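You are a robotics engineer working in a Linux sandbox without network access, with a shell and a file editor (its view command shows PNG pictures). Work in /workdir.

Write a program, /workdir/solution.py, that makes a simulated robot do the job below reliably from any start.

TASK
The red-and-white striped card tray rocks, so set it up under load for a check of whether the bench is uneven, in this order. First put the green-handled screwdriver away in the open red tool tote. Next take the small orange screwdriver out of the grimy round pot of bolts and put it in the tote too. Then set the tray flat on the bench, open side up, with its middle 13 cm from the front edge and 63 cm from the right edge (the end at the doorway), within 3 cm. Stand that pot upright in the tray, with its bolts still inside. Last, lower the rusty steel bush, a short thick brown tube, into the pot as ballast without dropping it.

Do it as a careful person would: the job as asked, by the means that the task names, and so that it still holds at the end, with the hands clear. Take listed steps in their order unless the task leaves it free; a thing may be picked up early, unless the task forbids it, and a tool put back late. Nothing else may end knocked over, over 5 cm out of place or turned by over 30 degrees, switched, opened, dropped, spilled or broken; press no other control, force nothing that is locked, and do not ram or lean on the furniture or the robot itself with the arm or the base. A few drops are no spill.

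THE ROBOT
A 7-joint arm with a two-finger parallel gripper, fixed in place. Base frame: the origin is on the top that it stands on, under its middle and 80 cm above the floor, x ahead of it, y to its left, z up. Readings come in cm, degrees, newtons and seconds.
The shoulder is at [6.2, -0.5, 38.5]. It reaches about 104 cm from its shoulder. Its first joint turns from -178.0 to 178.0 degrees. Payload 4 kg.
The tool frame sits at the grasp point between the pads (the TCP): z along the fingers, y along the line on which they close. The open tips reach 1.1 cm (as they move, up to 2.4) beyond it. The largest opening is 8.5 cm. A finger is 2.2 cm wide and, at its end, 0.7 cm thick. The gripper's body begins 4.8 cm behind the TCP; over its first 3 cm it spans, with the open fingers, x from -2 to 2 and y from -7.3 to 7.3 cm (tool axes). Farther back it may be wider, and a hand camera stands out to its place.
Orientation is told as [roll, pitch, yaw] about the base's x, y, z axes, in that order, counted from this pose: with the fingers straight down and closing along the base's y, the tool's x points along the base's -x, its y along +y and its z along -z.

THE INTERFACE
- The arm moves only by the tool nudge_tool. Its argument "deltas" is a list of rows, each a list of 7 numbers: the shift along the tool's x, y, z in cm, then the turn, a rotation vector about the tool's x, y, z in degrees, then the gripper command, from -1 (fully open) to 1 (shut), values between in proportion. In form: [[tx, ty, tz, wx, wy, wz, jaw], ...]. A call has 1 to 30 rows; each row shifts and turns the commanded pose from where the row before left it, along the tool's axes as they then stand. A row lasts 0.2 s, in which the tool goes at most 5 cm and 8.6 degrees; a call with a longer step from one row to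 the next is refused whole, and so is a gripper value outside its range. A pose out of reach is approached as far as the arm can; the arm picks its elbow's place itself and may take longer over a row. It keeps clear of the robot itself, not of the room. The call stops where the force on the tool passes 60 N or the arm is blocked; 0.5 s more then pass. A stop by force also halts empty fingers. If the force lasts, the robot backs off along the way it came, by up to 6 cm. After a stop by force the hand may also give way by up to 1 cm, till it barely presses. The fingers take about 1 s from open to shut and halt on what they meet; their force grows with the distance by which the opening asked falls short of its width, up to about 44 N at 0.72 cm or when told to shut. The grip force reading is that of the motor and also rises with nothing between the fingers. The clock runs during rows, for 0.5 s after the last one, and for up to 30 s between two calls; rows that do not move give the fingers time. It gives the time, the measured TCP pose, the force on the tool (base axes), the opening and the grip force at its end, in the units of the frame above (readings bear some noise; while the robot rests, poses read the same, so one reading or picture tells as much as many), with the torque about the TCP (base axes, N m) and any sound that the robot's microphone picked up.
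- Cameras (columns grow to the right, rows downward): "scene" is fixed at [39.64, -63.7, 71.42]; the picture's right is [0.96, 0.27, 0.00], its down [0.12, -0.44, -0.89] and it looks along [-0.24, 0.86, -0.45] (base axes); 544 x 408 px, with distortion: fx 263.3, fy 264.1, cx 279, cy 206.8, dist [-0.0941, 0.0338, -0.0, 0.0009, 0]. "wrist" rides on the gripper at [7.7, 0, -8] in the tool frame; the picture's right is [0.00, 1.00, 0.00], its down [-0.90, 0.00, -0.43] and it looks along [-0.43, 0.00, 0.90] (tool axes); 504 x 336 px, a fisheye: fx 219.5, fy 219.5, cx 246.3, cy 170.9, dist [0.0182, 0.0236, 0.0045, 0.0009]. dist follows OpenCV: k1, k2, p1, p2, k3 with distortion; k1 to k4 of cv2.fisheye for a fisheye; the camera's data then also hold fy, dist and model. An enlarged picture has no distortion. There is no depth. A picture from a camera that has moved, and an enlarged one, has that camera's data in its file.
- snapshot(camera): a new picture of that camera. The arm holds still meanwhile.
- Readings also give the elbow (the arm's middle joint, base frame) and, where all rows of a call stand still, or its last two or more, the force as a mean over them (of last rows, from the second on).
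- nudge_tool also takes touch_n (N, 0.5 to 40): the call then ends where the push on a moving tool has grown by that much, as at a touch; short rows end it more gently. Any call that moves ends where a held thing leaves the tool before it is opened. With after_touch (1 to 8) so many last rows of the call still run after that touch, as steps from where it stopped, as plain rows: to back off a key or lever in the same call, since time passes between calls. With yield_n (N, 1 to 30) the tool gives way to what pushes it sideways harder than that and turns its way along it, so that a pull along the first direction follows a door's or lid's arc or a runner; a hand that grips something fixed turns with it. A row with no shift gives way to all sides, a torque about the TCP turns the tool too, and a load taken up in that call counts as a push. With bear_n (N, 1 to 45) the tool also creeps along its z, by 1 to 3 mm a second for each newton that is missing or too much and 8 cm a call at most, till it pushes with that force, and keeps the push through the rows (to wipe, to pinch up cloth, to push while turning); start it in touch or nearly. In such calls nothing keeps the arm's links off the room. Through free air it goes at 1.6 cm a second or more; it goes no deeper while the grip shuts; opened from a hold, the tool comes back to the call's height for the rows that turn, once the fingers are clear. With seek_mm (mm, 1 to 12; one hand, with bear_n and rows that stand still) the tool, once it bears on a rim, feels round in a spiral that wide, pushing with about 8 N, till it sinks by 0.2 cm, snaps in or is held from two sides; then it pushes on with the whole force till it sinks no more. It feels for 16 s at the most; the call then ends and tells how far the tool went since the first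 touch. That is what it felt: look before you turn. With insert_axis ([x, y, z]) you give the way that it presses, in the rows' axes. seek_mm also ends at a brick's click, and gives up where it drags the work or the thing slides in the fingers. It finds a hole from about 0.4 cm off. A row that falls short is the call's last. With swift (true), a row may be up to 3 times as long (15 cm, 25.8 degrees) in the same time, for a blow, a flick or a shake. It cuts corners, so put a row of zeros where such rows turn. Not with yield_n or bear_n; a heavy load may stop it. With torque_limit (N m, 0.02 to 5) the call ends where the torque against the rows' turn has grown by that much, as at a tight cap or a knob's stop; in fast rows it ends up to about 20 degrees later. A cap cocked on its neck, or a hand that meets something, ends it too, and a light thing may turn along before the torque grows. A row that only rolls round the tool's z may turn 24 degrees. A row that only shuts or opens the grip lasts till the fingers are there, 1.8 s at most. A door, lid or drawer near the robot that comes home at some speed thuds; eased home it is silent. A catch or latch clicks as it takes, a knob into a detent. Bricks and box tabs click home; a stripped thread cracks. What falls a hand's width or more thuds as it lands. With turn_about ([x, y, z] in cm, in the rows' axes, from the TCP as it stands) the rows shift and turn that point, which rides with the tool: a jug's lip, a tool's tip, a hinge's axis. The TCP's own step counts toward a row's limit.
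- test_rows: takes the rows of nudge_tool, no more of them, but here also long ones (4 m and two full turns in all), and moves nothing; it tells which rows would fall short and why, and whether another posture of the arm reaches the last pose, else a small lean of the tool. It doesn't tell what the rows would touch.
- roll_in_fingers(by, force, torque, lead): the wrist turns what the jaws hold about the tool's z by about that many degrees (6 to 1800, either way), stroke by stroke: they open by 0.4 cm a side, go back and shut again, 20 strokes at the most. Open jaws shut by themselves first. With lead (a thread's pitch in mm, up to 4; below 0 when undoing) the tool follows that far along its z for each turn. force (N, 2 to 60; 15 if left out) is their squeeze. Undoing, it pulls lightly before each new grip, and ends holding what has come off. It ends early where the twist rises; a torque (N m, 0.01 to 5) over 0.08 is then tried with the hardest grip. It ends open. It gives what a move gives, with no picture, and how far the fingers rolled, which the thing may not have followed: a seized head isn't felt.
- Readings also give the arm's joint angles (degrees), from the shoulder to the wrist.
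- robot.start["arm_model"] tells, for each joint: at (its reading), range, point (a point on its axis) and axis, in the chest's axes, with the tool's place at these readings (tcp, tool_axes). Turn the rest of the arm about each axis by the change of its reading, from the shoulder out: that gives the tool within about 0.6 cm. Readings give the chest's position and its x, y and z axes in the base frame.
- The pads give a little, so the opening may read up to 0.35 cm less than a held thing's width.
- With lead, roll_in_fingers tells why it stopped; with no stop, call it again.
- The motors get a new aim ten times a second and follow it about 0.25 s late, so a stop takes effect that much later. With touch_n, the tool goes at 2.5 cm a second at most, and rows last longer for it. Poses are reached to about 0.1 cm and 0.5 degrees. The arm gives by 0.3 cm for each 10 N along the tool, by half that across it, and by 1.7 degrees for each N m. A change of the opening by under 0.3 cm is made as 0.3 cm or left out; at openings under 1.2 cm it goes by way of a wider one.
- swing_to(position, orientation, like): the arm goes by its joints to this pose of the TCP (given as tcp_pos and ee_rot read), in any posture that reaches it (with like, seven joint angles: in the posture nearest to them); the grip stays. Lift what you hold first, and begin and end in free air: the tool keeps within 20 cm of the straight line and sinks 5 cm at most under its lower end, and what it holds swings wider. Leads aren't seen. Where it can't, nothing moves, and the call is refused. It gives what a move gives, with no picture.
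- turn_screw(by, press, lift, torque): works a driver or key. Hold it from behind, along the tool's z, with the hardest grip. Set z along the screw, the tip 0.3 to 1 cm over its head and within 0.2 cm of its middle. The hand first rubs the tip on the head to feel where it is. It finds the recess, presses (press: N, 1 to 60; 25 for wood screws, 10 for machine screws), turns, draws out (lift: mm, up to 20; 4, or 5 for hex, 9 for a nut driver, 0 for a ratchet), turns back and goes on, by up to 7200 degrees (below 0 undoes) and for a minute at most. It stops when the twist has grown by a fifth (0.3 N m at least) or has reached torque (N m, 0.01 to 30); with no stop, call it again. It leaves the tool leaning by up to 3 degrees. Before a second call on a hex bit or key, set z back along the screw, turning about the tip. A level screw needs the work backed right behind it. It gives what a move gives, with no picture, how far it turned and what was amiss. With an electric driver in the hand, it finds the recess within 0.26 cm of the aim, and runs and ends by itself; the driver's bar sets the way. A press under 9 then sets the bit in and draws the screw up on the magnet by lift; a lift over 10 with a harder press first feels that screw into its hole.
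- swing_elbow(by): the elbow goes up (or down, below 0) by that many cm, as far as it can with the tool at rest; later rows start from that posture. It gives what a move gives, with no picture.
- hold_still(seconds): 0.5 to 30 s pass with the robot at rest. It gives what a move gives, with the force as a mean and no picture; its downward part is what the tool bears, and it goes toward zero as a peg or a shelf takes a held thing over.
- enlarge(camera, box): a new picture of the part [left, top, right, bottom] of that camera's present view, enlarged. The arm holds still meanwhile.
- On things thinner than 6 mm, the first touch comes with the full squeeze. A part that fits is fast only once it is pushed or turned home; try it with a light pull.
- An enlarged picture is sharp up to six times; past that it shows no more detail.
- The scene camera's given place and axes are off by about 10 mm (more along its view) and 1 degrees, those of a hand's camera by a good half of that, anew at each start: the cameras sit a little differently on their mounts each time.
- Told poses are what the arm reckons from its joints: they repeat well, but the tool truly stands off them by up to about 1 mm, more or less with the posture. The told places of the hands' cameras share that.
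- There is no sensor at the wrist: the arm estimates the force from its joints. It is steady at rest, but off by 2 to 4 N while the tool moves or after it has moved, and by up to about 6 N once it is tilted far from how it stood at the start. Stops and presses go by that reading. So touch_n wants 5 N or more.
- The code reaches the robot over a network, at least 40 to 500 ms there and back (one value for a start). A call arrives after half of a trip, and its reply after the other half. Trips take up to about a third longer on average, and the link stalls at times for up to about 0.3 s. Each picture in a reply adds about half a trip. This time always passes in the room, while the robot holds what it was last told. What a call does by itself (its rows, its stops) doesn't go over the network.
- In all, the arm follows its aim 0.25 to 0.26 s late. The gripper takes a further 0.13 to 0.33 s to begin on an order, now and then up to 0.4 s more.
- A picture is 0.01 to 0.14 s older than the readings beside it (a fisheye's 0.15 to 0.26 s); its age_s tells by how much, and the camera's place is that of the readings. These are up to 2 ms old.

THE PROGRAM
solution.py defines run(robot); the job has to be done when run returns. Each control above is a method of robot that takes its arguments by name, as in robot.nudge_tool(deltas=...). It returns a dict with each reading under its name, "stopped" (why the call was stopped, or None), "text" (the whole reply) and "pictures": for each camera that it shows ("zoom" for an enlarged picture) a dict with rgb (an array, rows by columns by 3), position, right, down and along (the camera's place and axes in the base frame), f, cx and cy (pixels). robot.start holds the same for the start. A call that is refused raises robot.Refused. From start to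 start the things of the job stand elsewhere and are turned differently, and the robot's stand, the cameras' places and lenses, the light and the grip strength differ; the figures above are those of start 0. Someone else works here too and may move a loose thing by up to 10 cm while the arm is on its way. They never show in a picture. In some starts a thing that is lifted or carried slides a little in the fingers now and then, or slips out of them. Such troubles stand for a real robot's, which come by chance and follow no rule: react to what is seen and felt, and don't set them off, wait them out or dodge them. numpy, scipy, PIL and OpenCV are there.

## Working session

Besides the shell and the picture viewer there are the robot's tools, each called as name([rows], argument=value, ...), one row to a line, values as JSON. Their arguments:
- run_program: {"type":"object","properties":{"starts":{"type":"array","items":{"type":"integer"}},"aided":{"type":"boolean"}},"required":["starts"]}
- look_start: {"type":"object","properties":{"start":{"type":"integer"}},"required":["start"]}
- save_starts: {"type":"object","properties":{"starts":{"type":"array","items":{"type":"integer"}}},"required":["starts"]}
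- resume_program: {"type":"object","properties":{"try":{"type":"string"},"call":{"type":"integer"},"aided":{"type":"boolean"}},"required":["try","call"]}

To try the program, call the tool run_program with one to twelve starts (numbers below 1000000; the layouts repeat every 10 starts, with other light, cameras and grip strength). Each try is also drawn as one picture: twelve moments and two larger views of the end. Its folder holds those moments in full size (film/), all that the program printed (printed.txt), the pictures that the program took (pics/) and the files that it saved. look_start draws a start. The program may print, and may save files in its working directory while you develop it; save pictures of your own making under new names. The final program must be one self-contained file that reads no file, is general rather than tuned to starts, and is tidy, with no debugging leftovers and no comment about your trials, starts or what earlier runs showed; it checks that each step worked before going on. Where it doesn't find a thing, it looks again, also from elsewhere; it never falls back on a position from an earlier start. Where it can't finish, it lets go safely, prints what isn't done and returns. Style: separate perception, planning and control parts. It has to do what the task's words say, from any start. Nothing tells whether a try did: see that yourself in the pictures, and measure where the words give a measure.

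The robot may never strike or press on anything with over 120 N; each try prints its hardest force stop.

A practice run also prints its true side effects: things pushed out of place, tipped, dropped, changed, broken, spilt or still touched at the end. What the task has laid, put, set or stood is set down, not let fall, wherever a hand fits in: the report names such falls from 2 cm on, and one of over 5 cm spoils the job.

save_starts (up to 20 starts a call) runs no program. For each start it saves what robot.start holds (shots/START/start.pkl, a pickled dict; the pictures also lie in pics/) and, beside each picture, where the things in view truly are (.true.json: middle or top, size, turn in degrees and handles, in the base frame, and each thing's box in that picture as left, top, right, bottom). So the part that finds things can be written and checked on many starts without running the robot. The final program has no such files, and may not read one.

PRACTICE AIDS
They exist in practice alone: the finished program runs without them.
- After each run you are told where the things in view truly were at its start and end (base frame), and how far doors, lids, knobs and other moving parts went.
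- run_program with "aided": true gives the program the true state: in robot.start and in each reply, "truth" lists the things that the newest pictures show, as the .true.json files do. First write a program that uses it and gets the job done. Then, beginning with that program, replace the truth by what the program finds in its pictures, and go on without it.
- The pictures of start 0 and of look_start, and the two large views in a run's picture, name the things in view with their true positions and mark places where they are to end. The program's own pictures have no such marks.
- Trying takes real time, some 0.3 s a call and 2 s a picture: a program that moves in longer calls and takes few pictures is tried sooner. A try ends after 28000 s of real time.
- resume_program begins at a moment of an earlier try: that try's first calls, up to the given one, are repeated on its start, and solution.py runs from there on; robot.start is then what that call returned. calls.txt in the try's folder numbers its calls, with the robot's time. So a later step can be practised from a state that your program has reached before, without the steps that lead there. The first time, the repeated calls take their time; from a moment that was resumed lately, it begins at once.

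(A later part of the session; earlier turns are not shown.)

```bash
cd /workdir && cat src/1_geometry.py
```

```text
"""Put two screwdrivers in the tote, then stack tray, pot and bush at a measured spot.

The file has five parts: geometry, perception, planning, control and the job itself.
Lengths are in cm, angles in degrees and forces in N, in the robot's base frame.
"""
import contextlib
import functools
import itertools
from dataclasses import dataclass

import cv2
import numpy as np
from scipy.optimize import least_squares
from scipy.spatial.transform import Rotation

# =====================================================================================
# GEOMETRY: frames, the shapes of the things, and the shape of the robot
# =====================================================================================

UP = np.array([0.0, 0.0, 1.0])
X, Y, Z, YAW, PITCH, ROLL = range(6)  # the entries of a thing's pose


def unit(v):
    return v / np.maximum(np.linalg.norm(v, axis=-1, keepdims=True), 1e-9)


def heading(azimuth):
    """Level unit vector(s) at an azimuth."""
    a = np.radians(azimuth)
    return np.stack([np.cos(a), np.sin(a), np.zeros_like(a)], axis=-1)


def azimuth_of(v):
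    return np.degrees(np.arctan2(v[1], v[0]))


def wrap(angle, period=360.0):
    return (angle + period / 2) % period - period / 2


def turn(axis, angle):
    return Rotation.from_rotvec(unit(np.asarray(axis, float)) * angle, degrees=True).as_matrix()


def aligning(a, b):
    """The smallest rotation that takes the direction a to the direction b."""
    return turn(np.cross(a, b), np.degrees(np.arccos(np.clip(unit(a) @ unit(b), -1, 1))))


def axes_of(pose):
    """Rotation matrix of a pose (x, y, z, yaw, pitch, roll), or of a stack of poses."""
    return Rotation.from_euler("ZYX", np.asarray(pose)[..., 3:], degrees=True).as_matrix()


def tilt_of(pose):
    return np.degrees(np.arccos(np.clip(axes_of(pose)[2, 2], -1, 1)))


def to_local(pose, points):
    return (points - pose[:3]) @ axes_of(pose)


def to_base(pose, points):
    return np.asarray(points, float) @ axes_of(pose).T + pose[:3]


def frame(position, axes):
    """A pose as a 4x4 matrix, the form in which the tool's poses are kept; also for stacks."""
    result = np.zeros((*np.shape(position)[:-1], 4, 4))
    result[..., :3, :3], result[..., :3, 3], result[..., 3, 3] = axes, position, 1.0
    return result


def frame_of(pose):
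    return frame(pose[..., :3], axes_of(pose))


def pose_of(matrix):
    """The pose of a frame. Only round things lean far, so these are told by their z axis alone."""
    if matrix[2, 2] > 0.8:
        return np.r_[matrix[:3, 3], Rotation.from_matrix(matrix[:3, :3]).as_euler("ZYX", degrees=True)]
    return np.r_[matrix[:3, 3], azimuth_of(matrix[:3, 2]), np.degrees(np.arccos(max(matrix[2, 2], -1))), 0.0]


def shifted(frames, by):
    return frame(frames[..., :3, 3] + by, frames[..., :3, :3])


def backed_off(tool, distance):
    return shifted(tool, -distance * tool[:3, 2])


def carried(frames, points):
    """Where points that ride with a frame, or with each of a stack of frames, are."""
    return points @ frames[..., :3, :3].swapaxes(-1, -2) + frames[..., None, :3, 3]


def separation(a, b):
    """The distance and the angle between two frames."""
    angle = Rotation.from_matrix(a[:3, :3].T @ b[:3, :3]).magnitude()
    return np.linalg.norm(b[:3, 3] - a[:3, 3]), np.degrees(angle)


def between(a, b, fractions):
    """Frames on the straight way from one frame to another."""
    fractions = np.asarray(fractions, float)[:, None]
    swing = Rotation.from_matrix(a[:3, :3].T @ b[:3, :3]).as_rotvec()
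    return frame(a[:3, 3] + fractions * (b - a)[:3, 3], a[:3, :3] @ Rotation.from_rotvec(fractions * swing).as_matrix())


def sampled(path, count):
    """A path's waypoints, with so many steps from each to the next."""
    legs = [between(a, b, np.arange(count) / count) for a, b in zip(path, path[1:])]
    return np.concatenate(legs + [path[-1][None]])


def fingers_down(camera_side):
    """The tool's axes with the fingers straight down and the camera at an azimuth."""
    return np.column_stack([heading(camera_side), heading(camera_side - 90.0), -UP])


def box_distance(points, centre, half):
    d = np.abs(points - centre) - half
    return np.linalg.norm(np.maximum(d, 0), axis=-1) + np.minimum(d.max(axis=-1), 0)


def box_points(low, high, step=0.8):
    """Points all over the faces of a box."""
    ticks = [np.linspace(a, b, int(np.ceil((b - a) / step)) + 1) for a, b in zip(low, high)]
    grid = np.stack(np.meshgrid(*ticks, indexing="ij"), axis=-1)
    outer = np.ones(grid.shape[:3], bool)
    outer[1:-1, 1:-1, 1:-1] = False
    return grid[outer]


def thinned(points, cell):
    """One of the points from each cell of a grid."""
    return points[np.unique(np.round(points / cell), axis=0, return_index=True)[1]]


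def ring(radius, z, count):
    return radius * heading(np.arange(count) * 360.0 / count) + z * UP


def along_lines(lines, step):
    """Points on straight lines, and the direction of the line at each."""
    points, tangents = [], []
    for a, b in np.asarray(lines, float):
        count = int(np.ceil(np.linalg.norm(b - a) / step))
        points.append(a + np.outer((np.arange(count) + 0.5) / count, b - a))
        tangents.append(np.tile(unit(b - a), (count, 1)))
    return np.vstack(points), np.vstack(tangents)


def rectangle(half_x, half_y, z):
    corners = [(-half_x, -half_y, z), (half_x, -half_y, z), (half_x, half_y, z), (-half_x, half_y, z)]
    return list(zip(corners, corners[1:] + corners[:1]))


class Round:
    """A thing that is round about its own z axis.

    sections: (z from, z to, radius). rims: (z, radius, side, outer), a circle on an end that faces
    up (+1) or down (-1), which is or isn't its outer edge. paint: (colour, points of that colour).
    """

    def __init__(self, name, sections, rims, paint, step):
        self.name, self.sections, self.rims, self.paint, self.step = name, sections, rims, paint, step
        self.flanks, self.radius = sections, sections[0][2]
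        self.reach = max(np.hypot(max(-a, b), r) for a, b, r in sections)

    def outline(self, eyes):
        """Edge points, their tangents and whether they show, from each eye in the thing's frame."""
        towards, far = unit(eyes * (1, 1, 0))[:, None], np.hypot(eyes[:, :1], eyes[:, 1:2])
        points, tangents, shows = [], [], []
        for z0, z1, radius in self.flanks:
            spine, way = along_lines([(z0 * UP, z1 * UP)], self.step)
            graze = (radius / np.maximum(far, radius))[:, None]
            for side in (-1, 1):
                aside = side * np.sqrt(1 - graze ** 2) * np.cross(UP, towards)
                points.append(spine + radius * (graze * towards + aside))
                tangents.append(way)
                shows.append(far > 1.4 * radius)
        for z, radius, side, outer in self.rims:
            circle = ring(radius, z, int(min(40, max(8, 2 * np.pi * radius / self.step))))
            points.append(np.broadcast_to(circle, (len(eyes), *circle.shape)))
            tangents.append(unit(np.cross(UP, circle)))
            near_half = eyes[:, :2] @ circle[:, :2].T > 0.3 * radius * far + radius ** 2
            shows.append((side * (eyes[:, 2:] - z) > 3.0) | (outer & near_half))
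        shows = [np.broadcast_to(show, part.shape[:2]) for show, part in zip(shows, points)]
        return np.hstack(points), np.vstack(tangents), np.hstack(shows)

    def surface(self):
        return np.vstack([ring(r, z, max(6, int(8 * r))) for a, b, r in self.sections
                          for z in np.linspace(a, b, int((b - a) / 0.8) + 2)])

    def distance(self, points):
        out = np.hypot(points[..., 0], points[..., 1])
        flat = np.stack([out, points[..., 2]], axis=-1)
        return np.min([box_distance(flat, (0, (a + b) / 2), (r, (b - a) / 2))
                       for a, b, r in self.sections], axis=0)


class Pot(Round):
    RADIUS, WALL, HEIGHT, FLOOR = 5.05, 0.5, 6.6, 0.4  # RADIUS is that of the wall's middle
    BORE = 4.65  # how far from the axis a thing inside meets the wall

    def __init__(self):
        super().__init__("pot of bolts", [(0.0, self.HEIGHT, 5.3)],
                         [(self.HEIGHT, 5.3, 1, True), (self.HEIGHT, 5.0, 1, False)],
                         [("dark", ring(3.6, self.HEIGHT, 12))], 0.8)
        self.flanks = []  # the wall is as dark as the bench, so the rim alone counts

    @classmethod
    def holds(cls, pot, pose):
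        """Whether a thing at a pose is down inside the pot."""
        x, y, z = to_local(pot, pose[:3])
        return bool(np.hypot(x, y) < cls.RADIUS - 1.0 and z < cls.HEIGHT - 0.6)

    def distance(self, points):
        flat = np.stack([np.hypot(points[..., 0], points[..., 1]), points[..., 2]], axis=-1)
        wall = box_distance(flat, (self.RADIUS, self.HEIGHT / 2), (self.WALL / 2, self.HEIGHT / 2))
        return np.minimum(wall, box_distance(flat, (0, self.FLOOR / 2), (self.RADIUS, self.FLOOR / 2)))


class Tray:
    """A shallow box. Its long walls both lean to its +y side, so the rim lies askew over the floor."""
    name = "card tray"
    FOOT, RIM, SKEW, HEIGHT, FLOOR = (9.33, 5.33), (9.75, 5.37), 0.48, 2.15, 0.4  # FOOT and RIM: half sizes
    reach = 11.2

    def __init__(self):
        rim = along_lines(np.array(rectangle(*self.RIM, self.HEIGHT)) + (0, self.SKEW, 0), 0.9)
        foot = along_lines(rectangle(*self.FOOT, 0.1), 0.9)
        self.edges = np.vstack([rim[0], foot[0]]), np.vstack([rim[1], foot[1]])
        self.paint = [("cream", np.array([(x, y, self.FLOOR) for x in (-8, -6.5, 6.5, 8) for y in (-3, 0, 3)])),
                      ("stripes", along_lines(rectangle(9.5, 5.35, 1.1), 1.2)[0] + (0, self.SKEW / 2, 0))]

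    def outline(self, eyes):
        points = np.broadcast_to(self.edges[0], (len(eyes), *self.edges[0].shape))
        return points, self.edges[1], np.ones(points.shape[:2], bool)

    def surface(self):
        return np.vstack([along_lines(rectangle(*self.FOOT, z), 0.9)[0] for z in (0.0, self.HEIGHT)])

    @classmethod
    def outside(cls, points):
        """How far outside the walls points are, seen from above."""
        return box_distance(points[..., :2], 0.0, cls.FOOT)

    @classmethod
    def holds(cls, tray, pose):
        """Whether a thing at a pose has its middle within the walls."""
        return bool(cls.outside(to_local(tray, pose[:3])) < 0)

    def distance(self, points):
        outside = self.outside(points)
        wall = box_distance(np.stack([outside, points[..., 2]], axis=-1), (0, self.HEIGHT / 2), (0.2, self.HEIGHT / 2))
        return np.minimum(wall, np.hypot(np.maximum(outside, 0), points[..., 2] - self.FLOOR))


class Tote:
    """An open box with a gable at each end and a carrying bar between the gables."""
    name = "tool tote"
    LONG, WIDE, WALL, TOP, BAR, BAR_RADIUS, FLOOR = 20.0, 10.0, 9.0, 18.0, 16.4, 0.92, 0.3
    reach = 24.0

    def __init__(self):
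        gable = [(-self.WIDE, self.WALL), (-2.0, self.TOP), (2.0, self.TOP), (self.WIDE, self.WALL)]
        lines = [((x, *a), (x, *b)) for x in (-self.LONG, self.LONG) for a, b in zip(gable, gable[1:])]
        lines += [((-self.LONG, y, self.WALL), (self.LONG, y, self.WALL)) for y in (-self.WIDE, self.WIDE)]
        self.edges = along_lines(lines, 1.5)
        self.bar = along_lines([((-19, 0, self.BAR), (19, 0, self.BAR))], 2.0)
        inside = [(x, y, 7.0) for x in np.linspace(-19, 19, 11) for y in (-9, -6, 6, 9)]
        ends = [(x, y, 13.0) for x in (-self.LONG, self.LONG) for y in (-5, -3, 3, 5)]
        self.paint = [("red", np.array(inside + ends * 2, float))]

    def outline(self, eyes):
        across = self.BAR_RADIUS * unit(np.cross((1, 0, 0), eyes - self.BAR * UP))[:, None]
        rims = np.broadcast_to(self.edges[0], (len(eyes), *self.edges[0].shape))
        points = np.hstack([rims, self.bar[0] + across, self.bar[0] - across])
        return points, np.vstack([self.edges[1], self.bar[1], self.bar[1]]), np.ones(points.shape[:2], bool)

    @classmethod
    def holds(cls, tote, pose):
        """Whether a thing at a pose is down inside the tote."""
        return bool(np.all(np.abs(to_local(tote, pose[:3])) < (cls.LONG, cls.WIDE, cls.WALL - 2)))

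    def distance(self, points):
        """Distance to the walls, the gables and the bar; the floor is left out."""
        x, y, z = np.abs(points[..., 0]), np.abs(points[..., 1]), points[..., 2]
        wall = np.hypot(np.maximum(np.abs(y - self.WIDE + 0.15) - 0.15, 0), np.maximum(z - self.WALL, 0))
        bar = np.maximum(np.hypot(y, z - self.BAR) - self.BAR_RADIUS, 0)
        lengthwise = np.hypot(np.minimum(wall, bar), np.maximum(x - self.LONG - 0.6, 0))
        slope = 0.747 * (y - self.WIDE) + 0.664 * (z - self.WALL)
        beside = np.maximum(np.maximum(slope, 0), np.maximum(y - self.WIDE, z - self.TOP))
        return np.minimum(lengthwise, np.hypot(np.maximum(np.abs(x - self.LONG + 0.15) - 0.15, 0), beside))


def spine(z0, z1, count):
    return np.outer(np.linspace(z0, z1, count), UP)


# A screwdriver's origin is where its handle is gripped, and its z axis points to the tip.
GREEN = Round("green screwdriver", [(-4.3, 2.3, 1.3), (2.6, 4.4, 1.0), (4.6, 15.4, 0.28)],
              [(-4.8, 0.87, -1, True), (4.3, 1.1, 1, True)], [("green", spine(-4.2, 4.0, 12))], 0.4)
ORANGE = Round("orange screwdriver", [(-2.4, -0.6, 0.76), (-0.6, 2.4, 0.66), (2.5, 7.6, 0.19)],
               [(-2.4, 0.72, -1, True), (-0.6, 0.76, 1, True), (2.4, 0.66, 1, True)],
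               [("orange", spine(-2.2, -0.8, 5)), ("grey", spine(0.2, 2.0, 5))], 0.35)
BUSH = Round("steel bush", [(-3.3, 3.3, 2.1)],
             [(3.3, 2.1, 1, True), (3.3, 1.48, 1, False), (-3.3, 2.1, -1, True), (-3.3, 1.48, -1, False)],
             [("brown", np.vstack([ring(1.3, z, 6) for z in (-2.6, 0.0, 2.6)]))], 0.5)
BOLT = Round("bolt", [(-1.95, -1.25, 0.8), (-1.25, 1.95, 0.4)],
             [(-1.95, 0.8, -1, True), (-1.25, 0.8, 1, True), (1.95, 0.4, 1, True)],
             [("dark", spine(-1.5, 1.5, 4))], 0.2)
BOLT_HEAD, BOLT_HEIGHT = -1.6 * UP, 1.5  # the middle of its head, and its height as it lies
POT, TRAY, TOTE = Pot(), Tray(), Tote()
SCREWDRIVERS = (GREEN, ORANGE)


class Hand:
    """The gripper with its cameras and the wrist, in the tool frame."""
    MAX_OPENING = 8.5
    CAMERA = np.array([7.7, 0.0, -8.1])
    SIGHT = unit(np.array([-0.21, 0.0, 1.0]))  # a line of sight that passes well clear of the fingers

    @staticmethod
    def finger_joint(opening):
        y = opening / 2 + 0.75
        return y, -7.65 + np.sqrt(5.7 ** 2 - (y - 1.3) ** 2)

    @classmethod
    def tip(cls, opening):
        """How far the fingertips reach beyond the TCP."""
        return cls.finger_joint(opening)[1] + 4.4

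    @staticmethod
    def link(a, b, radius, half_width):
        a, b = np.array(a), np.array(b)
        normal = radius * unit(b - a)[::-1] * (-1, 1)
        middle = a + np.outer(np.linspace(0, 1, 8), b - a)
        cap = ring(radius, 0, 6)[:, :2]
        profile = np.vstack([middle + normal, middle - normal, a + cap, b + cap])
        return np.vstack([np.insert(profile, 0, x, axis=1) for x in np.linspace(-half_width, half_width, 3)])

    @classmethod
    def finger_parts(cls, opening):
        """Convex parts of both fingers, the two pads first."""
        (y, z), tip, face = cls.finger_joint(opening), cls.tip(opening), opening / 2
        table = [0.0, 2.5, 4.0, 8.5]
        knuckle = (np.interp(opening, table, [5.4, 5.75, 6.0, 6.35]),
                   np.interp(opening, table, [-6.4, -6.9, -7.3, -8.7]))
        parts = [box_points((-1.1, face, tip - 3.75), (1.1, face + 0.7, tip)),
                 box_points((-0.8, face + 0.7, tip - 4.4), (0.8, face + 1.3, tip - 0.6)),
                 cls.link((y + 1.7, z - 0.6), knuckle, 0.65, 1.35),
                 cls.link((y, z), (1.3, -7.65), 0.6, 1.95)]
        return [part * (1, side, 1) for part in parts for side in (1, -1)]

    @staticmethod
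    def body_parts():
        """The palm, the box on its back, the camera, its bracket, the sensor head and the wrist."""
        return [box_points((-2.0, -3.0, -7.0), (2.0, 3.0, -4.8), 1.2),
                box_points((-2.0, -4.3, -10.5), (2.0, 4.3, -7.0), 1.2),
                box_points((-5.4, -1.7, -12.0), (-3.1, 1.7, -8.4), 1.0),
                box_points((6.5, -1.3, -11.5), (9.7, 1.3, -8.3), 1.0),
                box_points((3.7, -0.6, -12.6), (6.8, 0.6, -10.2), 1.2),
                box_points((3.5, -4.6, -16.5), (7.7, 4.6, -13.7), 1.2),
                np.vstack([ring(3.75, z, 20) for z in np.arange(-10.0, -27.0, -1.2)])]

    @classmethod
    @functools.cache
    def points(cls, opening):
        return thinned(np.vstack(cls.finger_parts(opening) + cls.body_parts()), 0.5)


class Blocks:
    """Fixed surroundings, as boxes given by their lowest and their highest corner."""

    def __init__(self, *boxes):
        self.boxes = np.array(boxes, float)

    def distance(self, points):
        return np.min([box_distance(points, (low + high) / 2, (high - low) / 2) for low, high in self.boxes], axis=0)


# The robot's base plate, column and mast.
STAND = Blocks([(-12.2, -12, -1), (12.2, 21.6, 10.3)], [(-12, -7, 0), (13, 20.5, 60)])
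# Behind the bench's clear front strip lie flat things, then tall ones; from the front right corner.
FLAT_CLUTTER = Blocks([(-300, 25, -1), (0, 90, 3.5)])
TALL_CLUTTER = Blocks([(-300, 37, -1), (0, 90, 20)])


class Kinematics:
    """The arm as two links and a ball wrist, with the elbow up and in the plane of the arm."""
    # The joint angles to keep to: short of the stops, and with little twist in the forearm.
    LOWEST = np.array([-170, 2, -170, 7, -80, -112, -150])
    HIGHEST = np.array([170, 120, 170, 143, 80, 112, 150])
    MAST_HEAD, ELBOW_ROOM = np.array([-1.5, 11.0, 0.0]), 11.0  # seen from above, the elbow keeps this far off it

    def __init__(self, start):
        model = start["arm_model"]
        points = np.array(model["point"])
        self.shoulder = np.r_[points[0, :2], points[1, 2]] + start["chest position"]
        self.upper, self.fore, self.hand = np.linalg.norm(np.diff([*points[1::2], model["tcp"]], axis=0), axis=1)

    def joints(self, tools):
        """The joint angles for a tool pose, or for a stack of them, and the wrist's distance."""
        wrist = tools[..., :3, 3] - self.hand * tools[..., :3, 2] - self.shoulder
        far = np.linalg.norm(wrist, axis=-1)
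        elbow = np.arccos(np.clip((far ** 2 - self.upper ** 2 - self.fore ** 2) / (2 * self.upper * self.fore), -1, 1))
        raised = np.arctan2(self.fore * np.sin(elbow), self.upper + self.fore * np.cos(elbow))
        swing, lift = np.arctan2(wrist[..., 1], wrist[..., 0]), np.arccos(wrist[..., 2] / far) - raised
        forearm = Rotation.from_euler("ZY", np.stack([swing, lift + elbow], axis=-1)).as_matrix()
        rest = forearm.swapaxes(-1, -2) @ tools[..., :3, :3]
        x, y, z = np.moveaxis(rest[..., :, 2], -1, 0)
        twist, bend = -np.arctan2(y, x), np.arctan2(np.hypot(x, y), z)
        roll = np.arctan2(rest[..., 2, 1], rest[..., 2, 0])
        # With the fingers in the plane of the arm, the wrist bends either way and needs no twist.
        untwisted = [0 * far, np.arctan2(x, z), wrap(twist + roll, 2 * np.pi)]
        wrist = np.where(np.abs(y) < 0.07, untwisted, [twist, bend, roll])
        return np.degrees(np.stack([swing, lift, 0 * far, elbow, *wrist], axis=-1)), far

    def comfort(self, tools):
        """About how many degrees the tightest joint has to spare; below 0, the pose is to be avoided."""
        joints, far = self.joints(tools)
        spare = np.minimum(joints - self.LOWEST, self.HIGHEST - joints).min(axis=-1)
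        elbow = self.shoulder + self.upper * np.sin(np.radians(joints[..., 1:2])) * heading(joints[..., 0])
        off_mast = np.linalg.norm((elbow - self.MAST_HEAD)[..., :2], axis=-1) - self.ELBOW_ROOM
        return np.min([spare, 5 * (self.upper + self.fore - 3.0 - far), 4 * off_mast], axis=0)

    def spin(self, tools):
        """How far the wrist is wound up."""
        joints = self.joints(tools)[0]
        return joints[..., 4] + joints[..., 6]
```

```bash
cd /workdir && head -c 29000 src/2_perception.py
```

```text
# =====================================================================================
# PERCEPTION: pictures in, poses out
# =====================================================================================

@dataclass
class Sighting:
    at: np.ndarray  # the thing's frame
    edges: float  # how well the outline lies on edges in the pictures, up to 1
    colour: float  # how much of the thing has its colours, up to 1
    seen: float  # the share of the outline that is in view

    @property
    def pose(self):
        return pose_of(self.at)

    @property
    def score(self):
        return self.edges + 0.5 * self.colour


class View:
    """An enlarged (so undistorted) picture of the hand's camera, and where it was taken from."""

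    def __init__(self, picture, tool, opening, mount, gains):
        self.raw, self.focal = picture["rgb"], float(picture["f"])
        self.centre = np.array([picture["cx"], picture["cy"]], float)
        self.told_eye = np.array(picture["position"], float)
        self.told_axes = Rotation.from_matrix(
            np.column_stack([picture["right"], picture["down"], picture["along"]])).as_matrix()
        self.screens = [carried(tool, part) for part in Hand.finger_parts(opening) + Hand.body_parts()[:2]]
        self.set_gains(gains)
        self.set_mount(mount)

    def set_gains(self, gains):
        """Correct the picture's brightness and colour cast."""
        self.rgb, self.cache = np.minimum(self.raw * gains, 255).astype(np.float32), {}

    def set_mount(self, mount):
        """Correct the told pose by the camera's shift and turn on its mount."""
        self.eye = self.told_eye + self.told_axes @ mount[:3]
        self.axes = self.told_axes @ Rotation.from_rotvec(mount[3:], degrees=True).as_matrix()
        self.cache.pop("clear", None)

    def hide_behind(self, points):
        """Leave out the part of the picture that a convex thing hides."""
        self.screens.append(points)
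        self.cache.pop("clear", None)

    def project(self, points):
        local = (points - self.eye) @ self.axes
        return self.centre + self.focal * local[..., :2] / np.maximum(local[..., 2:], 0.5)

    def rays(self, pixels):
        return unit(np.insert((pixels - self.centre) / self.focal, 2, 1.0, axis=-1) @ self.axes.T)

    def on_level(self, pixels, z):
        """Where the rays through these pixels meet the level z."""
        rays = self.rays(np.asarray(pixels, float))
        return self.eye + rays * (z - self.eye[2]) / np.minimum(rays[..., 2:], -0.05)

    def sample(self, image, pixels):
        """Values of an image at an (n, m, 2) array of pixels; 0 outside of it."""
        pixels = np.ascontiguousarray(pixels, np.float32)
        return cv2.remap(image, pixels, None, cv2.INTER_LINEAR, borderMode=cv2.BORDER_CONSTANT)

    def cached(self, key, make):
        if key not in self.cache:
            self.cache[key] = make()
        return self.cache[key]

    def clear(self):
        """1 where the hand doesn't hide the room, else 0."""
        def make():
            mask = np.ones(self.rgb.shape[:2], np.uint8)
            for screen in self.screens:
                cv2.fillConvexPoly(mask, cv2.convexHull(np.round(self.project(screen)).astype(np.int32)), 0)
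            return cv2.erode(mask, np.ones((7, 7), np.uint8)).astype(np.float32)
        return self.cached("clear", make)

    def edge_field(self, blur, sharp):
        """Edge directions as double-angle vectors, their length levelling off or (sharp) not."""
        def make():
            image = cv2.GaussianBlur(np.sqrt(self.rgb / 255), (0, 0), blur)
            dx, dy = (cv2.Sobel(image, cv2.CV_32F, i, 1 - i) * (blur + 0.4) * 2.5 / 8 for i in (1, 0))
            xx, yy, xy = (dx * dx).mean(axis=2), (dy * dy).mean(axis=2), (dx * dy).mean(axis=2)
            power = xx + yy
            weight = (power + 0.02 ** 2) ** -0.75 if sharp else 1 / (power + 0.025 ** 2)
            return np.dstack([(xx - yy) * weight, 2 * xy * weight])
        return self.cached(("edges", blur, sharp), make)

    def edge_support(self, points, tangents, blur_cm, sharp=False):
        """How strongly an edge runs through each point along its tangent, and whether it is in view."""
        pixels = self.project(points)
        way = unit(self.project(points + 0.05 * tangents) - pixels)
        blur = blur_cm * self.focal / np.linalg.norm(points[len(points) // 2, 0] - self.eye)
        blur = min((0.7, 1.0, 1.5, 2.2, 3.3, 5.0, 7.5), key=lambda b: abs(np.log(b / blur)))
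        field = self.sample(self.edge_field(blur, sharp), pixels)
        support = field[..., 0] * (way[..., 1] ** 2 - way[..., 0] ** 2) - field[..., 1] * 2 * way.prod(axis=-1)
        return support, self.sample(self.clear(), pixels)

    def colour(self, name):
        return self.cached(name, lambda: colour_map(self.rgb, name))

    def colour_at(self, name, points):
        pixels = self.project(points)
        return self.sample(self.colour(name), pixels), self.sample(self.clear(), pixels)


def ramp(value, low, high):
    return np.clip((value - low) / (high - low), 0, 1)


def colour_map(rgb, name):
    """How much each pixel has the named colour, from 0 to 1; for "light", how bright it is."""
    r, g, b = cv2.split(cv2.GaussianBlur(rgb, (0, 0), 0.8) + 3.0)
    if name == "red":
        return ramp(r / np.maximum(g, b), 1.2, 1.5) * ramp(b / g, 0.66, 0.78)
    if name == "green":
        return ramp(g / r, 1.04, 1.2) * ramp(g / b, 1.02, 1.15)
    if name == "orange":
        return ramp(r / g, 1.5, 1.75) * ramp(g / b, 1.15, 1.3) * ramp(r, 90, 130)
    if name == "grey":
        return ramp(b / r, 0.72, 0.86) * ramp(g, 170, 130)
    if name == "cream":
        return ramp(g, 85, 125) * ramp(r / g, 1.3, 1.2)
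    if name == "brown":
        return ramp(r / b, 1.12, 1.28) * ramp(r / g, 1.5, 1.35) * ramp(g, 40, 62) * ramp(g, 150, 120)
    if name == "dark":
        return ramp(g, 105, 75)
    if name == "stripes":
        near = np.ones((15, 15), np.uint8)
        red = ramp(r / np.maximum(g, b), 1.3, 1.7) * ramp(r, 60, 90)
        return cv2.dilate(red, near) * cv2.dilate(colour_map(rgb, "cream"), near)
    return g


def blobs(view, colour, min_area):
    """Pixel lists of the patches of a colour, the largest first."""
    mask = (view.colour(colour) * view.clear() > 0.5).astype(np.uint8)
    count, labels, stats, _ = cv2.connectedComponentsWithStats(
        cv2.morphologyEx(mask, cv2.MORPH_CLOSE, np.ones((5, 5), np.uint8)))
    order = [i for i in 1 + np.argsort(-stats[1:count, cv2.CC_STAT_AREA]) if stats[i, cv2.CC_STAT_AREA] >= min_area]
    return [np.argwhere(labels == i)[:, ::-1].astype(float) for i in order[:8]]


# ---- the camera's mount

def image_features(view):
    grey = (255 * (cv2.cvtColor(view.raw, cv2.COLOR_RGB2GRAY) / 255.0) ** 0.6).astype(np.uint8)
    sift = cv2.SIFT_create(2500, contrastThreshold=0.01, enable_precise_upscale=True)
    keys, descriptors = sift.detectAndCompute(grey, view.clear().astype(np.uint8))
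    if descriptors is None or len(keys) < 2:
        return None
    return np.array([k.pt for k in keys]), np.sqrt(descriptors / descriptors.sum(axis=1, keepdims=True))


def epipolar_error(a, b, pixels_a, pixels_b):
    """By how many pixels matched features miss being rays that meet."""
    rays_a, rays_b, baseline = a.rays(pixels_a), b.rays(pixels_b), unit(b.eye - a.eye)
    plane_a, plane_b = np.cross(baseline, rays_a), np.cross(baseline, rays_b)
    scale = np.sqrt((plane_a ** 2).sum(axis=1) / b.focal ** 2 + (plane_b ** 2).sum(axis=1) / a.focal ** 2)
    return (plane_a * rays_b).sum(axis=1) / scale


def calibrate_mount(views):
    """The camera's offset on its mount that makes the views agree, and how many features then do."""
    features, matches = [image_features(view) for view in views], []
    for i, j in itertools.combinations(range(len(views)), 2):
        if features[i] is None or features[j] is None or np.linalg.norm(views[i].eye - views[j].eye) < 3:
            continue
        pairs = cv2.BFMatcher().knnMatch(features[i][1], features[j][1], k=2)
        good = [best for best, second in pairs if best.distance < 0.8 * second.distance]
        a, b = features[i][0][[m.queryIdx for m in good]], features[j][0][[m.trainIdx for m in good]]
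        likely = np.abs(epipolar_error(views[i], views[j], a, b)) < 0.06 * views[i].focal
        if likely.sum() > 5:
            matches.append((views[i], views[j], a[likely], b[likely]))

    def residuals(mount):
        for view in views:
            view.set_mount(mount)
        return np.concatenate([epipolar_error(*match) for match in matches] + [mount])

    mount = np.zeros(6)
    for scale in (4.0, 1.5, 0.5):
        mount = least_squares(residuals, mount, loss="cauchy", f_scale=scale).x
    return mount, int((np.abs(residuals(mount)[:-6]) < 1.0).sum())


# ---- fitting a shape to views

def edge_scores(shape, views, frames, blur_cm, sharp=False):
    """For each frame, the mean edge support of the shape's outline, and the share of it in view."""
    total, weight, whole = 0.0, 0.0, 0.0
    for view in views:
        points, tangents, shows = shape.outline(np.einsum("nji,nj->ni", frames[:, :3, :3], view.eye - frames[:, :3, 3]))
        tangents = tangents @ frames[:, :3, :3].swapaxes(1, 2)
        support, clear = view.edge_support(carried(frames, points), tangents, blur_cm, sharp)
        total = total + (support * clear * shows).sum(axis=1)
        weight = weight + (clear * shows).sum(axis=1)
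        whole = np.maximum(whole, shows.sum(axis=1))
    return total / np.maximum(weight, 0.38 * shows.shape[1]), np.minimum(weight / (whole + 1e-6), 1.0)


def colour_scores(shape, views, frames):
    """For each frame, how well the shape's colours are there, as the geometric mean over them."""
    score = 1.0
    for name, patch in shape.paint:
        samples = [view.colour_at(name, carried(frames, patch)) for view in views]
        total = sum((value * clear).sum(axis=1) for value, clear in samples)
        score = score * total / np.maximum(sum(clear.sum(axis=1) for _, clear in samples), 0.4 * len(patch))
    return score ** (1 / len(shape.paint))


def in_batches(score, poses):
    return np.concatenate([score(poses[i:i + 1500]) for i in range(0, len(poses), 1500)])


def match_scores(shape, views, frames, blur_cm):
    return in_batches(lambda f: edge_scores(shape, views, f, blur_cm)[0] + 0.5 * colour_scores(shape, views, f), frames)


def assess(shape, views, at):
    edges, seen = edge_scores(shape, views, at[None], 0.06)
    return Sighting(at, float(edges[0]), float(colour_scores(shape, views, at[None])[0]), float(seen[0]))


def climb(score, pose, free, step, finest, reach):
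    """Pattern search over the free entries of a pose; a turn is scaled to move the far end by a step."""
    moves = np.zeros((3 ** len(free), 6))
    moves[:, free] = list(itertools.product((0, -1, 1), repeat=len(free)))
    moves[:, 3:] *= np.degrees(1 / reach)
    for _ in range(60):
        best = np.argmax(score(pose + step * moves))
        pose = pose + step * moves[best]
        if best == 0:
            step /= 2
            if step < finest:
                break
    return pose


def refine(shape, views, pose, free, blur_cm=0.25, place=frame_of, doubt=lambda poses: 0.0):
    """Slide a pose onto the edges, from a coarse blur down to a fine one.

    place makes frames of poses, and doubt gives what unlikely poses lose of their score.
    """
    def coarse_scores(blur, poses):
        return match_scores(shape, views, place(poses), blur) - doubt(poses)

    def fine_scores(poses):
        frames = place(poses)
        edges = edge_scores(shape, views, frames, 0.04, True)[0]
        return edges + 0.1 * colour_scores(shape, views, frames) - 4 * doubt(poses)

    for blur in (0.6, 0.25, 0.1):
        if blur <= blur_cm:
            pose = climb(functools.partial(coarse_scores, blur), pose, free, blur, blur / 2, shape.reach)
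    return assess(shape, views, place(climb(fine_scores, pose, free, 0.08, 0.01, shape.reach)))


def pose_grid(centre, radius, step, z, yaws=(0.0,), pitch=0.0):
    ticks = np.arange(-radius, radius + step / 2, step)
    grid = np.stack(np.meshgrid(ticks, ticks, [0.0], yaws, [pitch], [0.0]), axis=-1).reshape(-1, 6)
    return grid[np.hypot(grid[:, X], grid[:, Y]) <= radius] + (centre[0], centre[1], z, 0, 0, 0)


def peaks(poses, scores, count, apart):
    """The best few poses that lie apart from each other."""
    found, scores = [], scores.copy()
    while len(found) < count and np.isfinite(scores).any():
        found.append(poses[np.argmax(scores)])
        scores[np.linalg.norm(poses[:, :2] - found[-1][:2], axis=1) < apart] = -np.inf
    return found


def best_of(sightings):
    return max(sightings, key=lambda s: s.score, default=None)


def with_colour(shape, views, poses, least):
    """The poses at which the shape's colours show well enough to look for its edges."""
    return poses[in_batches(lambda f: colour_scores(shape, views, f), frame_of(poses)) >= least]


def search_grid(shape, views, poses, free, blur_cm, least_colour):
    poses = with_colour(shape, views, poses, least_colour)
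    if not len(poses):
        return None
    starts = peaks(poses, match_scores(shape, views, frame_of(poses), blur_cm), 4, 1.5)
    return best_of(refine(shape, views, pose, free, blur_cm) for pose in starts)


# ---- the things

def red_patch(view):
    """The middle of the largest red patch, taken to be at the height of the tote's walls, and its area."""
    patches = blobs(view, "red", 200)
    if not patches:
        return None, 0.0
    points = view.on_level(patches[0], Tote.WALL)
    area = (np.linalg.norm(points - view.eye, axis=1) ** 2).sum() / view.focal ** 2
    return np.median(points, axis=0), area


def find_tote(views, centre, radius):
    poses = pose_grid(centre, radius, 1.5, 0.0, np.arange(-90.0, 90.0, 5.0))
    scores = in_batches(lambda f: colour_scores(TOTE, views, f), frame_of(poses))
    poses = poses[np.argsort(-scores)[:1500]]
    starts = peaks(poses, match_scores(TOTE, views, frame_of(poses), 0.6), 4, 2.0)
    tote = best_of(refine(TOTE, views, pose, [X, Y, YAW], 0.6) for pose in starts)
    if tote.at[:3, 0] @ tote.at[:3, 3] < 0:
        tote.at[:3, :2] *= -1  # its x is to point away from the robot
    return tote


def find_tray(views, centre, radius):
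    spots = pose_grid(centre, radius, 1.0, 0.0)
    stripes = [view.on_level(np.argwhere(view.colour("stripes") > 0.5)[::20, ::-1], 1.1) for view in views]
    near = sum((np.linalg.norm(spots[:, None, :2] - s[None, :, :2], axis=2) < Tray.reach).sum(axis=1) for s in stripes)
    spots = spots[np.argsort(-near)[:700]]
    poses = np.vstack([spots + yaw * np.eye(6)[YAW] for yaw in np.arange(-90.0, 90.0, 5.0)])
    tray = search_grid(TRAY, views, poses, [X, Y, YAW], 0.6, 0.2)
    if tray is None:
        return None
    starts = [np.r_[to_base(tray.pose, (0, shift * Tray.SKEW, 0)), tray.pose[YAW] + half_turn, 0, 0]
              for shift, half_turn in ((0, 0), (-1, 0), (1, 0), (0, 180), (1, 180), (2, 180))]
    return best_of(refine(TRAY, views, start, [X, Y, YAW], 0.1) for start in starts)


def find_pot(views, centre, radius):
    """Find the rim, then how high it is and, where that is too high for a pot that stands, how it leans."""
    def from_rim(poses):
        return frame_of(poses) @ frame(-Pot.HEIGHT * UP, np.eye(3))

    poses = np.vstack([pose_grid(centre, radius, 0.35, z) for z in (0.2, 1.2)])
    rough = search_grid(POT, views, poses, [X, Y, Z], 0.25, 0.35)
    if rough is None:
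        return None
    poses = np.vstack([pose_grid(rough.pose, 0.8, 0.08, z) for z in np.arange(0.0, 2.5, 0.15)])
    scores = in_batches(lambda f: edge_scores(POT, views, f, 0.06)[0], frame_of(poses))
    level = refine(POT, views, poses[np.argmax(scores)], [X, Y, Z], 0.0)
    if level.pose[Z] < Tray.FLOOR + 0.45:
        return level
    leaning = refine(POT, views, level.pose + Pot.HEIGHT * np.eye(6)[Z], [X, Y, Z, PITCH, ROLL], 0.25, from_rim)
    return leaning if leaning.edges > level.edges + 0.04 else level


def find_bolts(views, pot):
    """The poses of the bolts that lie on the pot's floor. Each is tried with its head at either end."""
    poses = pose_grid(pot, 3.4, 0.2, pot[Z] + Pot.FLOOR + 0.45, np.arange(0.0, 360.0, 8.0), 90.0)
    scores, bolts = in_batches(lambda f: edge_scores(BOLT, views, f, 0.1)[0], frame_of(poses)), []
    while scores.max() > 0.28:
        rough = poses[np.argmax(scores)]
        scores[BOLT.distance(to_local(rough, poses[:, :3])) < 0.8] = 0.0
        starts = [rough + np.r_[shift * heading(rough[YAW]), half_turn, 0, 0]
                  for shift in (-0.6, 0.0, 0.6) for half_turn in (0, 180)]
        bolts.append(best_of(refine(BOLT, views, start, [X, Y, Z, YAW], 0.1) for start in starts))
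    return [bolt.pose for bolt in bolts if bolt.edges > 0.4]


def find_standing_bush(views, centre, radius):
    return search_grid(BUSH, views, pose_grid(centre, radius, 0.3, 3.4), [X, Y, Z], 0.1, 0.25)


def find_lying_bush(views, centre, radius):
    poses = pose_grid(centre, radius, 0.6, 2.1, np.arange(-90.0, 90.0, 12.0), 90.0)
    sighting = search_grid(BUSH, views, poses, [X, Y, Z, YAW], 0.25, 0.25)
    return sighting if sighting is not None and abs(sighting.pose[Z] - 2.5) < 0.9 else None


def find_bush_in_pot(views, pot):
    """On the bolts the bush may stand, lean or lie; None where it isn't there."""
    leans = [(np.arange(0.0, 360.0, 15 / np.sin(np.radians(pitch))), pitch) for pitch in np.arange(8.0, 90.0, 15.0)]
    poses = np.vstack([pose_grid(pot, 3.0, 0.5, pot[Z] + z, *lean) for lean in leans for z in (2.8, 3.7, 4.6)])
    sighting = search_grid(BUSH, views, poses, [X, Y, Z, YAW, PITCH], 0.25, 0.25)
    return sighting if sighting is not None and sighting.edges > 0.45 and sighting.seen > 0.9 else None


def meeting_point(eyes, rays):
    """The point nearest to some rays, and its largest distance from them."""
    across = np.eye(3) - rays[:, :, None] * rays[:, None, :]
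    point = np.linalg.solve(across.sum(axis=0) + 1e-9 * np.eye(3), np.einsum("nij,nj->i", across, eyes))
    return point, np.linalg.norm(np.einsum("nij,nj->ni", across, point - eyes), axis=1).max()


def colour_spots(views, colour, areas, centre, radius):
    """Points at which two views see a patch of that colour and size (in cm^2), best agreeing first."""
    rays = []
    for view in views:
        per_cm2 = (view.focal / np.linalg.norm(view.eye - np.r_[centre[:2], 2.0])) ** 2
        patches = [p for p in blobs(view, colour, 0.5 * areas[0] * per_cm2) if len(p) < 2 * areas[1] * per_cm2]
        rays.append([view.rays(patch.mean(axis=0)) for patch in patches])
    spots = []
    for i, j in itertools.combinations(range(len(views)), 2):
        for pair in itertools.product(rays[i], rays[j]):
            point, miss = meeting_point(np.array([views[i].eye, views[j].eye]), np.array(pair))
            if miss < 1.5 and -3 < point[2] < 14 and np.linalg.norm(point[:2] - centre[:2]) < radius:
                spots.append(np.r_[point[:2], max(point[2], 0.8), miss])
    spots = np.array(spots).reshape(-1, 4)
    return [spot[:3] for spot in peaks(spots, -spots[:, 3], 5, 1.5)]


def find_screwdriver(shape, views, centre, radius):
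    """Find the coloured part in two views, then the way in which the rest points."""
    colour, patch = shape.paint[0]
    area = np.ptp(patch[:, 2]) * 2 * shape.radius
    turns = np.array(list(itertools.product(np.arange(0.0, 360.0, 4.0), np.arange(62.0, 146.0, 6.0), [0.0])))
    sightings = []
    for spot in colour_spots(views, colour, (0.5 * area, 1.5 * area), centre, radius):
        poses = np.hstack([np.zeros_like(turns), turns])
        ways = axes_of(poses)[:, :, 2]
        poses[:, :3] = spot - patch[:, 2].mean() * ways
        poses = poses[poses[:, Z] + shape.sections[-1][1] * ways[:, 2] > -2.0]
        scores = match_scores(shape, views, frame_of(poses), 0.25)
        for _ in range(2):
            start = poses[np.argmax(scores)]
            scores[np.abs(wrap(poses[:, YAW] - start[YAW])) < 30] = -np.inf
            sightings.append(refine(shape, views, start, [X, Y, Z, YAW, PITCH]))
    return best_of(sightings)


def find(shape, views, centre, radius):
    """The best sighting of a thing within a radius of a place, or None where none is convincing."""
    finders = {TOTE: [find_tote], TRAY: [find_tray], POT: [find_pot], BUSH: [find_standing_bush, find_lying_bush]}
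    for finder in finders.get(shape, [functools.partial(find_screwdriver, shape)]):
        sighting = finder(views, centre, radius)
        if convincing(shape, sighting) and sighting.seen > 0.9 and sighting.pose[Z] > -1.0:
            return sighting
    return None


def convincing(shape, sighting):
    edges, colour = {TOTE: (0.55, 0.5), TRAY: (0.45, 0.25), POT: (0.55, 0.4), BUSH: (0.55, 0.3),
                     GREEN: (0.4, 0.55), ORANGE: (0.3, 0.5)}[shape]
    return sighting is not None and sighting.edges > edges and sighting.colour > colour and sighting.seen > 0.3


def find_again(shape, view, pose, radius):
    """Where one view shows a thing that is still at a pose, or has been pushed along the bench from it."""
    if shape in (TOTE, TRAY):
        free, blur, shifts = [X, Y, YAW], 0.6, pose_grid((0, 0), radius, 1.0, 0.0, np.arange(-30.0, 31.0, 5.0))
    else:
        free, blur, shifts = [X, Y], 0.25, pose_grid((0, 0), radius, 0.5, 0.0)
    stayed, moved = refine(shape, [view], pose, free, 0.1), search_grid(shape, [view], pose + shifts, free, blur, 0.1)
    return moved if moved is not None and moved.score > stayed.score + 0.08 else stayed


def find_in_hand(shape, view, tool, in_hand, opening):
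    """Where a held thing is, given that it can only slide and turn between the pads and sag a little."""
    pads = backed_off(tool, 1.0 - Hand.tip(opening))
    from_pads = np.linalg.inv(pads) @ tool @ in_hand

    def place(slides):
        return pads @ frame_of(slides) @ from_pads

    def doubt(slides):
        return 0.05 * np.linalg.norm(slides * (1, 3, 1, 0, 0.1, 0.1), axis=1)

    steps = np.arange(-2.0, 2.1, 0.4)
    slides = np.array(list(itertools.product(steps, [0], steps, [0], np.arange(-28, 29, 4), [0])), float)
    starts = [np.zeros(6), slides[np.argmax(match_scores(shape, [view], place(slides), 0.1) - doubt(slides))]]
    firm, slid = (refine(shape, [view], start, [X, Y, Z, PITCH, ROLL], 0.1, place, doubt) for start in starts)
    return slid if slid.score > firm.score + 0.1 else firm


# ---- the bench

@dataclass
class Bench:
    corner: np.ndarray  # where the front edge meets the right edge
    azimuth: float  # along the front edge, towards the right

    def point(self, from_right, from_front):
        return (self.corner - np.multiply.outer(from_right, heading(self.azimuth))
                + np.multiply.outer(from_front, heading(self.azimuth + 90)))

    def measure(self, points):
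        """Distances from the right edge and from the front edge."""
        offset = points - self.corner
        return -offset @ heading(self.azimuth), offset @ heading(self.azimuth + 90)


def border_scores(views, lines, span, blur_cm, sharp=False):
    """How well lines (x, y, 0, azimuth, ...) are borders with the dark top to the left and the floor to the right."""
    ways, left = heading(lines[:, YAW])[:, None], heading(lines[:, YAW] + 90)[:, None]
    points = lines[:, None, :3] + span[:, None] * ways
    total, weight = 0.0, 0.0
    for view in views:
        support, clear = view.edge_support(points, np.broadcast_to(ways, points.shape), blur_cm, sharp)
        top, top_clear = view.colour_at("light", points + 0.8 * left)
        floor, floor_clear = np.moveaxis([view.colour_at("light", points - d * left) for d in (1.5, 5.0, 10.0)], 1, 0)
        lighter = ramp(floor / (top + 1.0), 1.2, 1.7) * floor_clear
        contrast = lighter.sum(axis=0) / np.maximum(floor_clear.sum(axis=0), 1)
        total, weight = total + (clear * top_clear * contrast * support).sum(axis=1), weight + clear.sum(axis=1)
    return total / np.maximum(weight, len(span))


def find_border(views, lines, span, free):
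    line = lines[np.argmax(in_batches(lambda p: border_scores(views, p, span, 0.6), lines))]
    for blur, sharp in ((0.25, False), (0.08, True)):
        line = climb(lambda p: border_scores(views, p, span, blur, sharp), line, free, 2 * blur, blur / 4, np.ptp(span))
    return line, float(border_scores(views, line[None], span, 0.25)[0])


def find_bench(views, tote):
    """The bench's front right corner. The robot and the tote both stand on the bench, the tote further right."""
    for view in views:
        view.hide_behind(to_base(tote, np.vstack([TOTE.edges[0], TOTE.edges[0] * (1, 1, 0)])))
    middle, rough = 0.6 * tote[:3], azimuth_of(tote)
    lines = np.array([np.r_[middle + d * heading(rough + 90), rough + a, 0, 0]
                      for d in np.arange(-40.0, 0.0, 0.6) for a in np.arange(-30.0, 30.0, 0.8)])
    front, front_score = find_border(views, lines, np.linspace(-40, 50, 61), [X, Y, YAW])
    lines = np.array([np.r_[front[:3] + d * heading(front[YAW]), front[YAW] + 90, 0, 0]
                      for d in np.arange(20.0, 110.0, 0.4)])
    right, right_score = find_border(views, lines, np.linspace(0.5, 55, 50), [X, Y])
    along = (right[:3] - front[:3]) @ heading(front[YAW])
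    return Bench(front[:3] + along * heading(front[YAW]), front[YAW]), min(front_score, right_score)


def colour_balance(views, bench):
    """The gains that give the bench's top, in views from above, the colour that the colour maps count on."""
    points = bench.point(*np.meshgrid(np.linspace(45, 85, 41), np.linspace(2, 22, 21)))
    colours = [view.sample(view.raw, view.project(points))[view.sample(view.clear(), view.project(points)) > 0.9]
               for view in views]
    colours = np.vstack(colours)
    low, high = np.percentile(colours.sum(axis=1), (20, 60))  # the things on the bench are lighter
    return (53.0, 47.5, 40.0) / colours[(low <= colours.sum(axis=1)) & (colours.sum(axis=1) <= high)].mean(axis=0)
```

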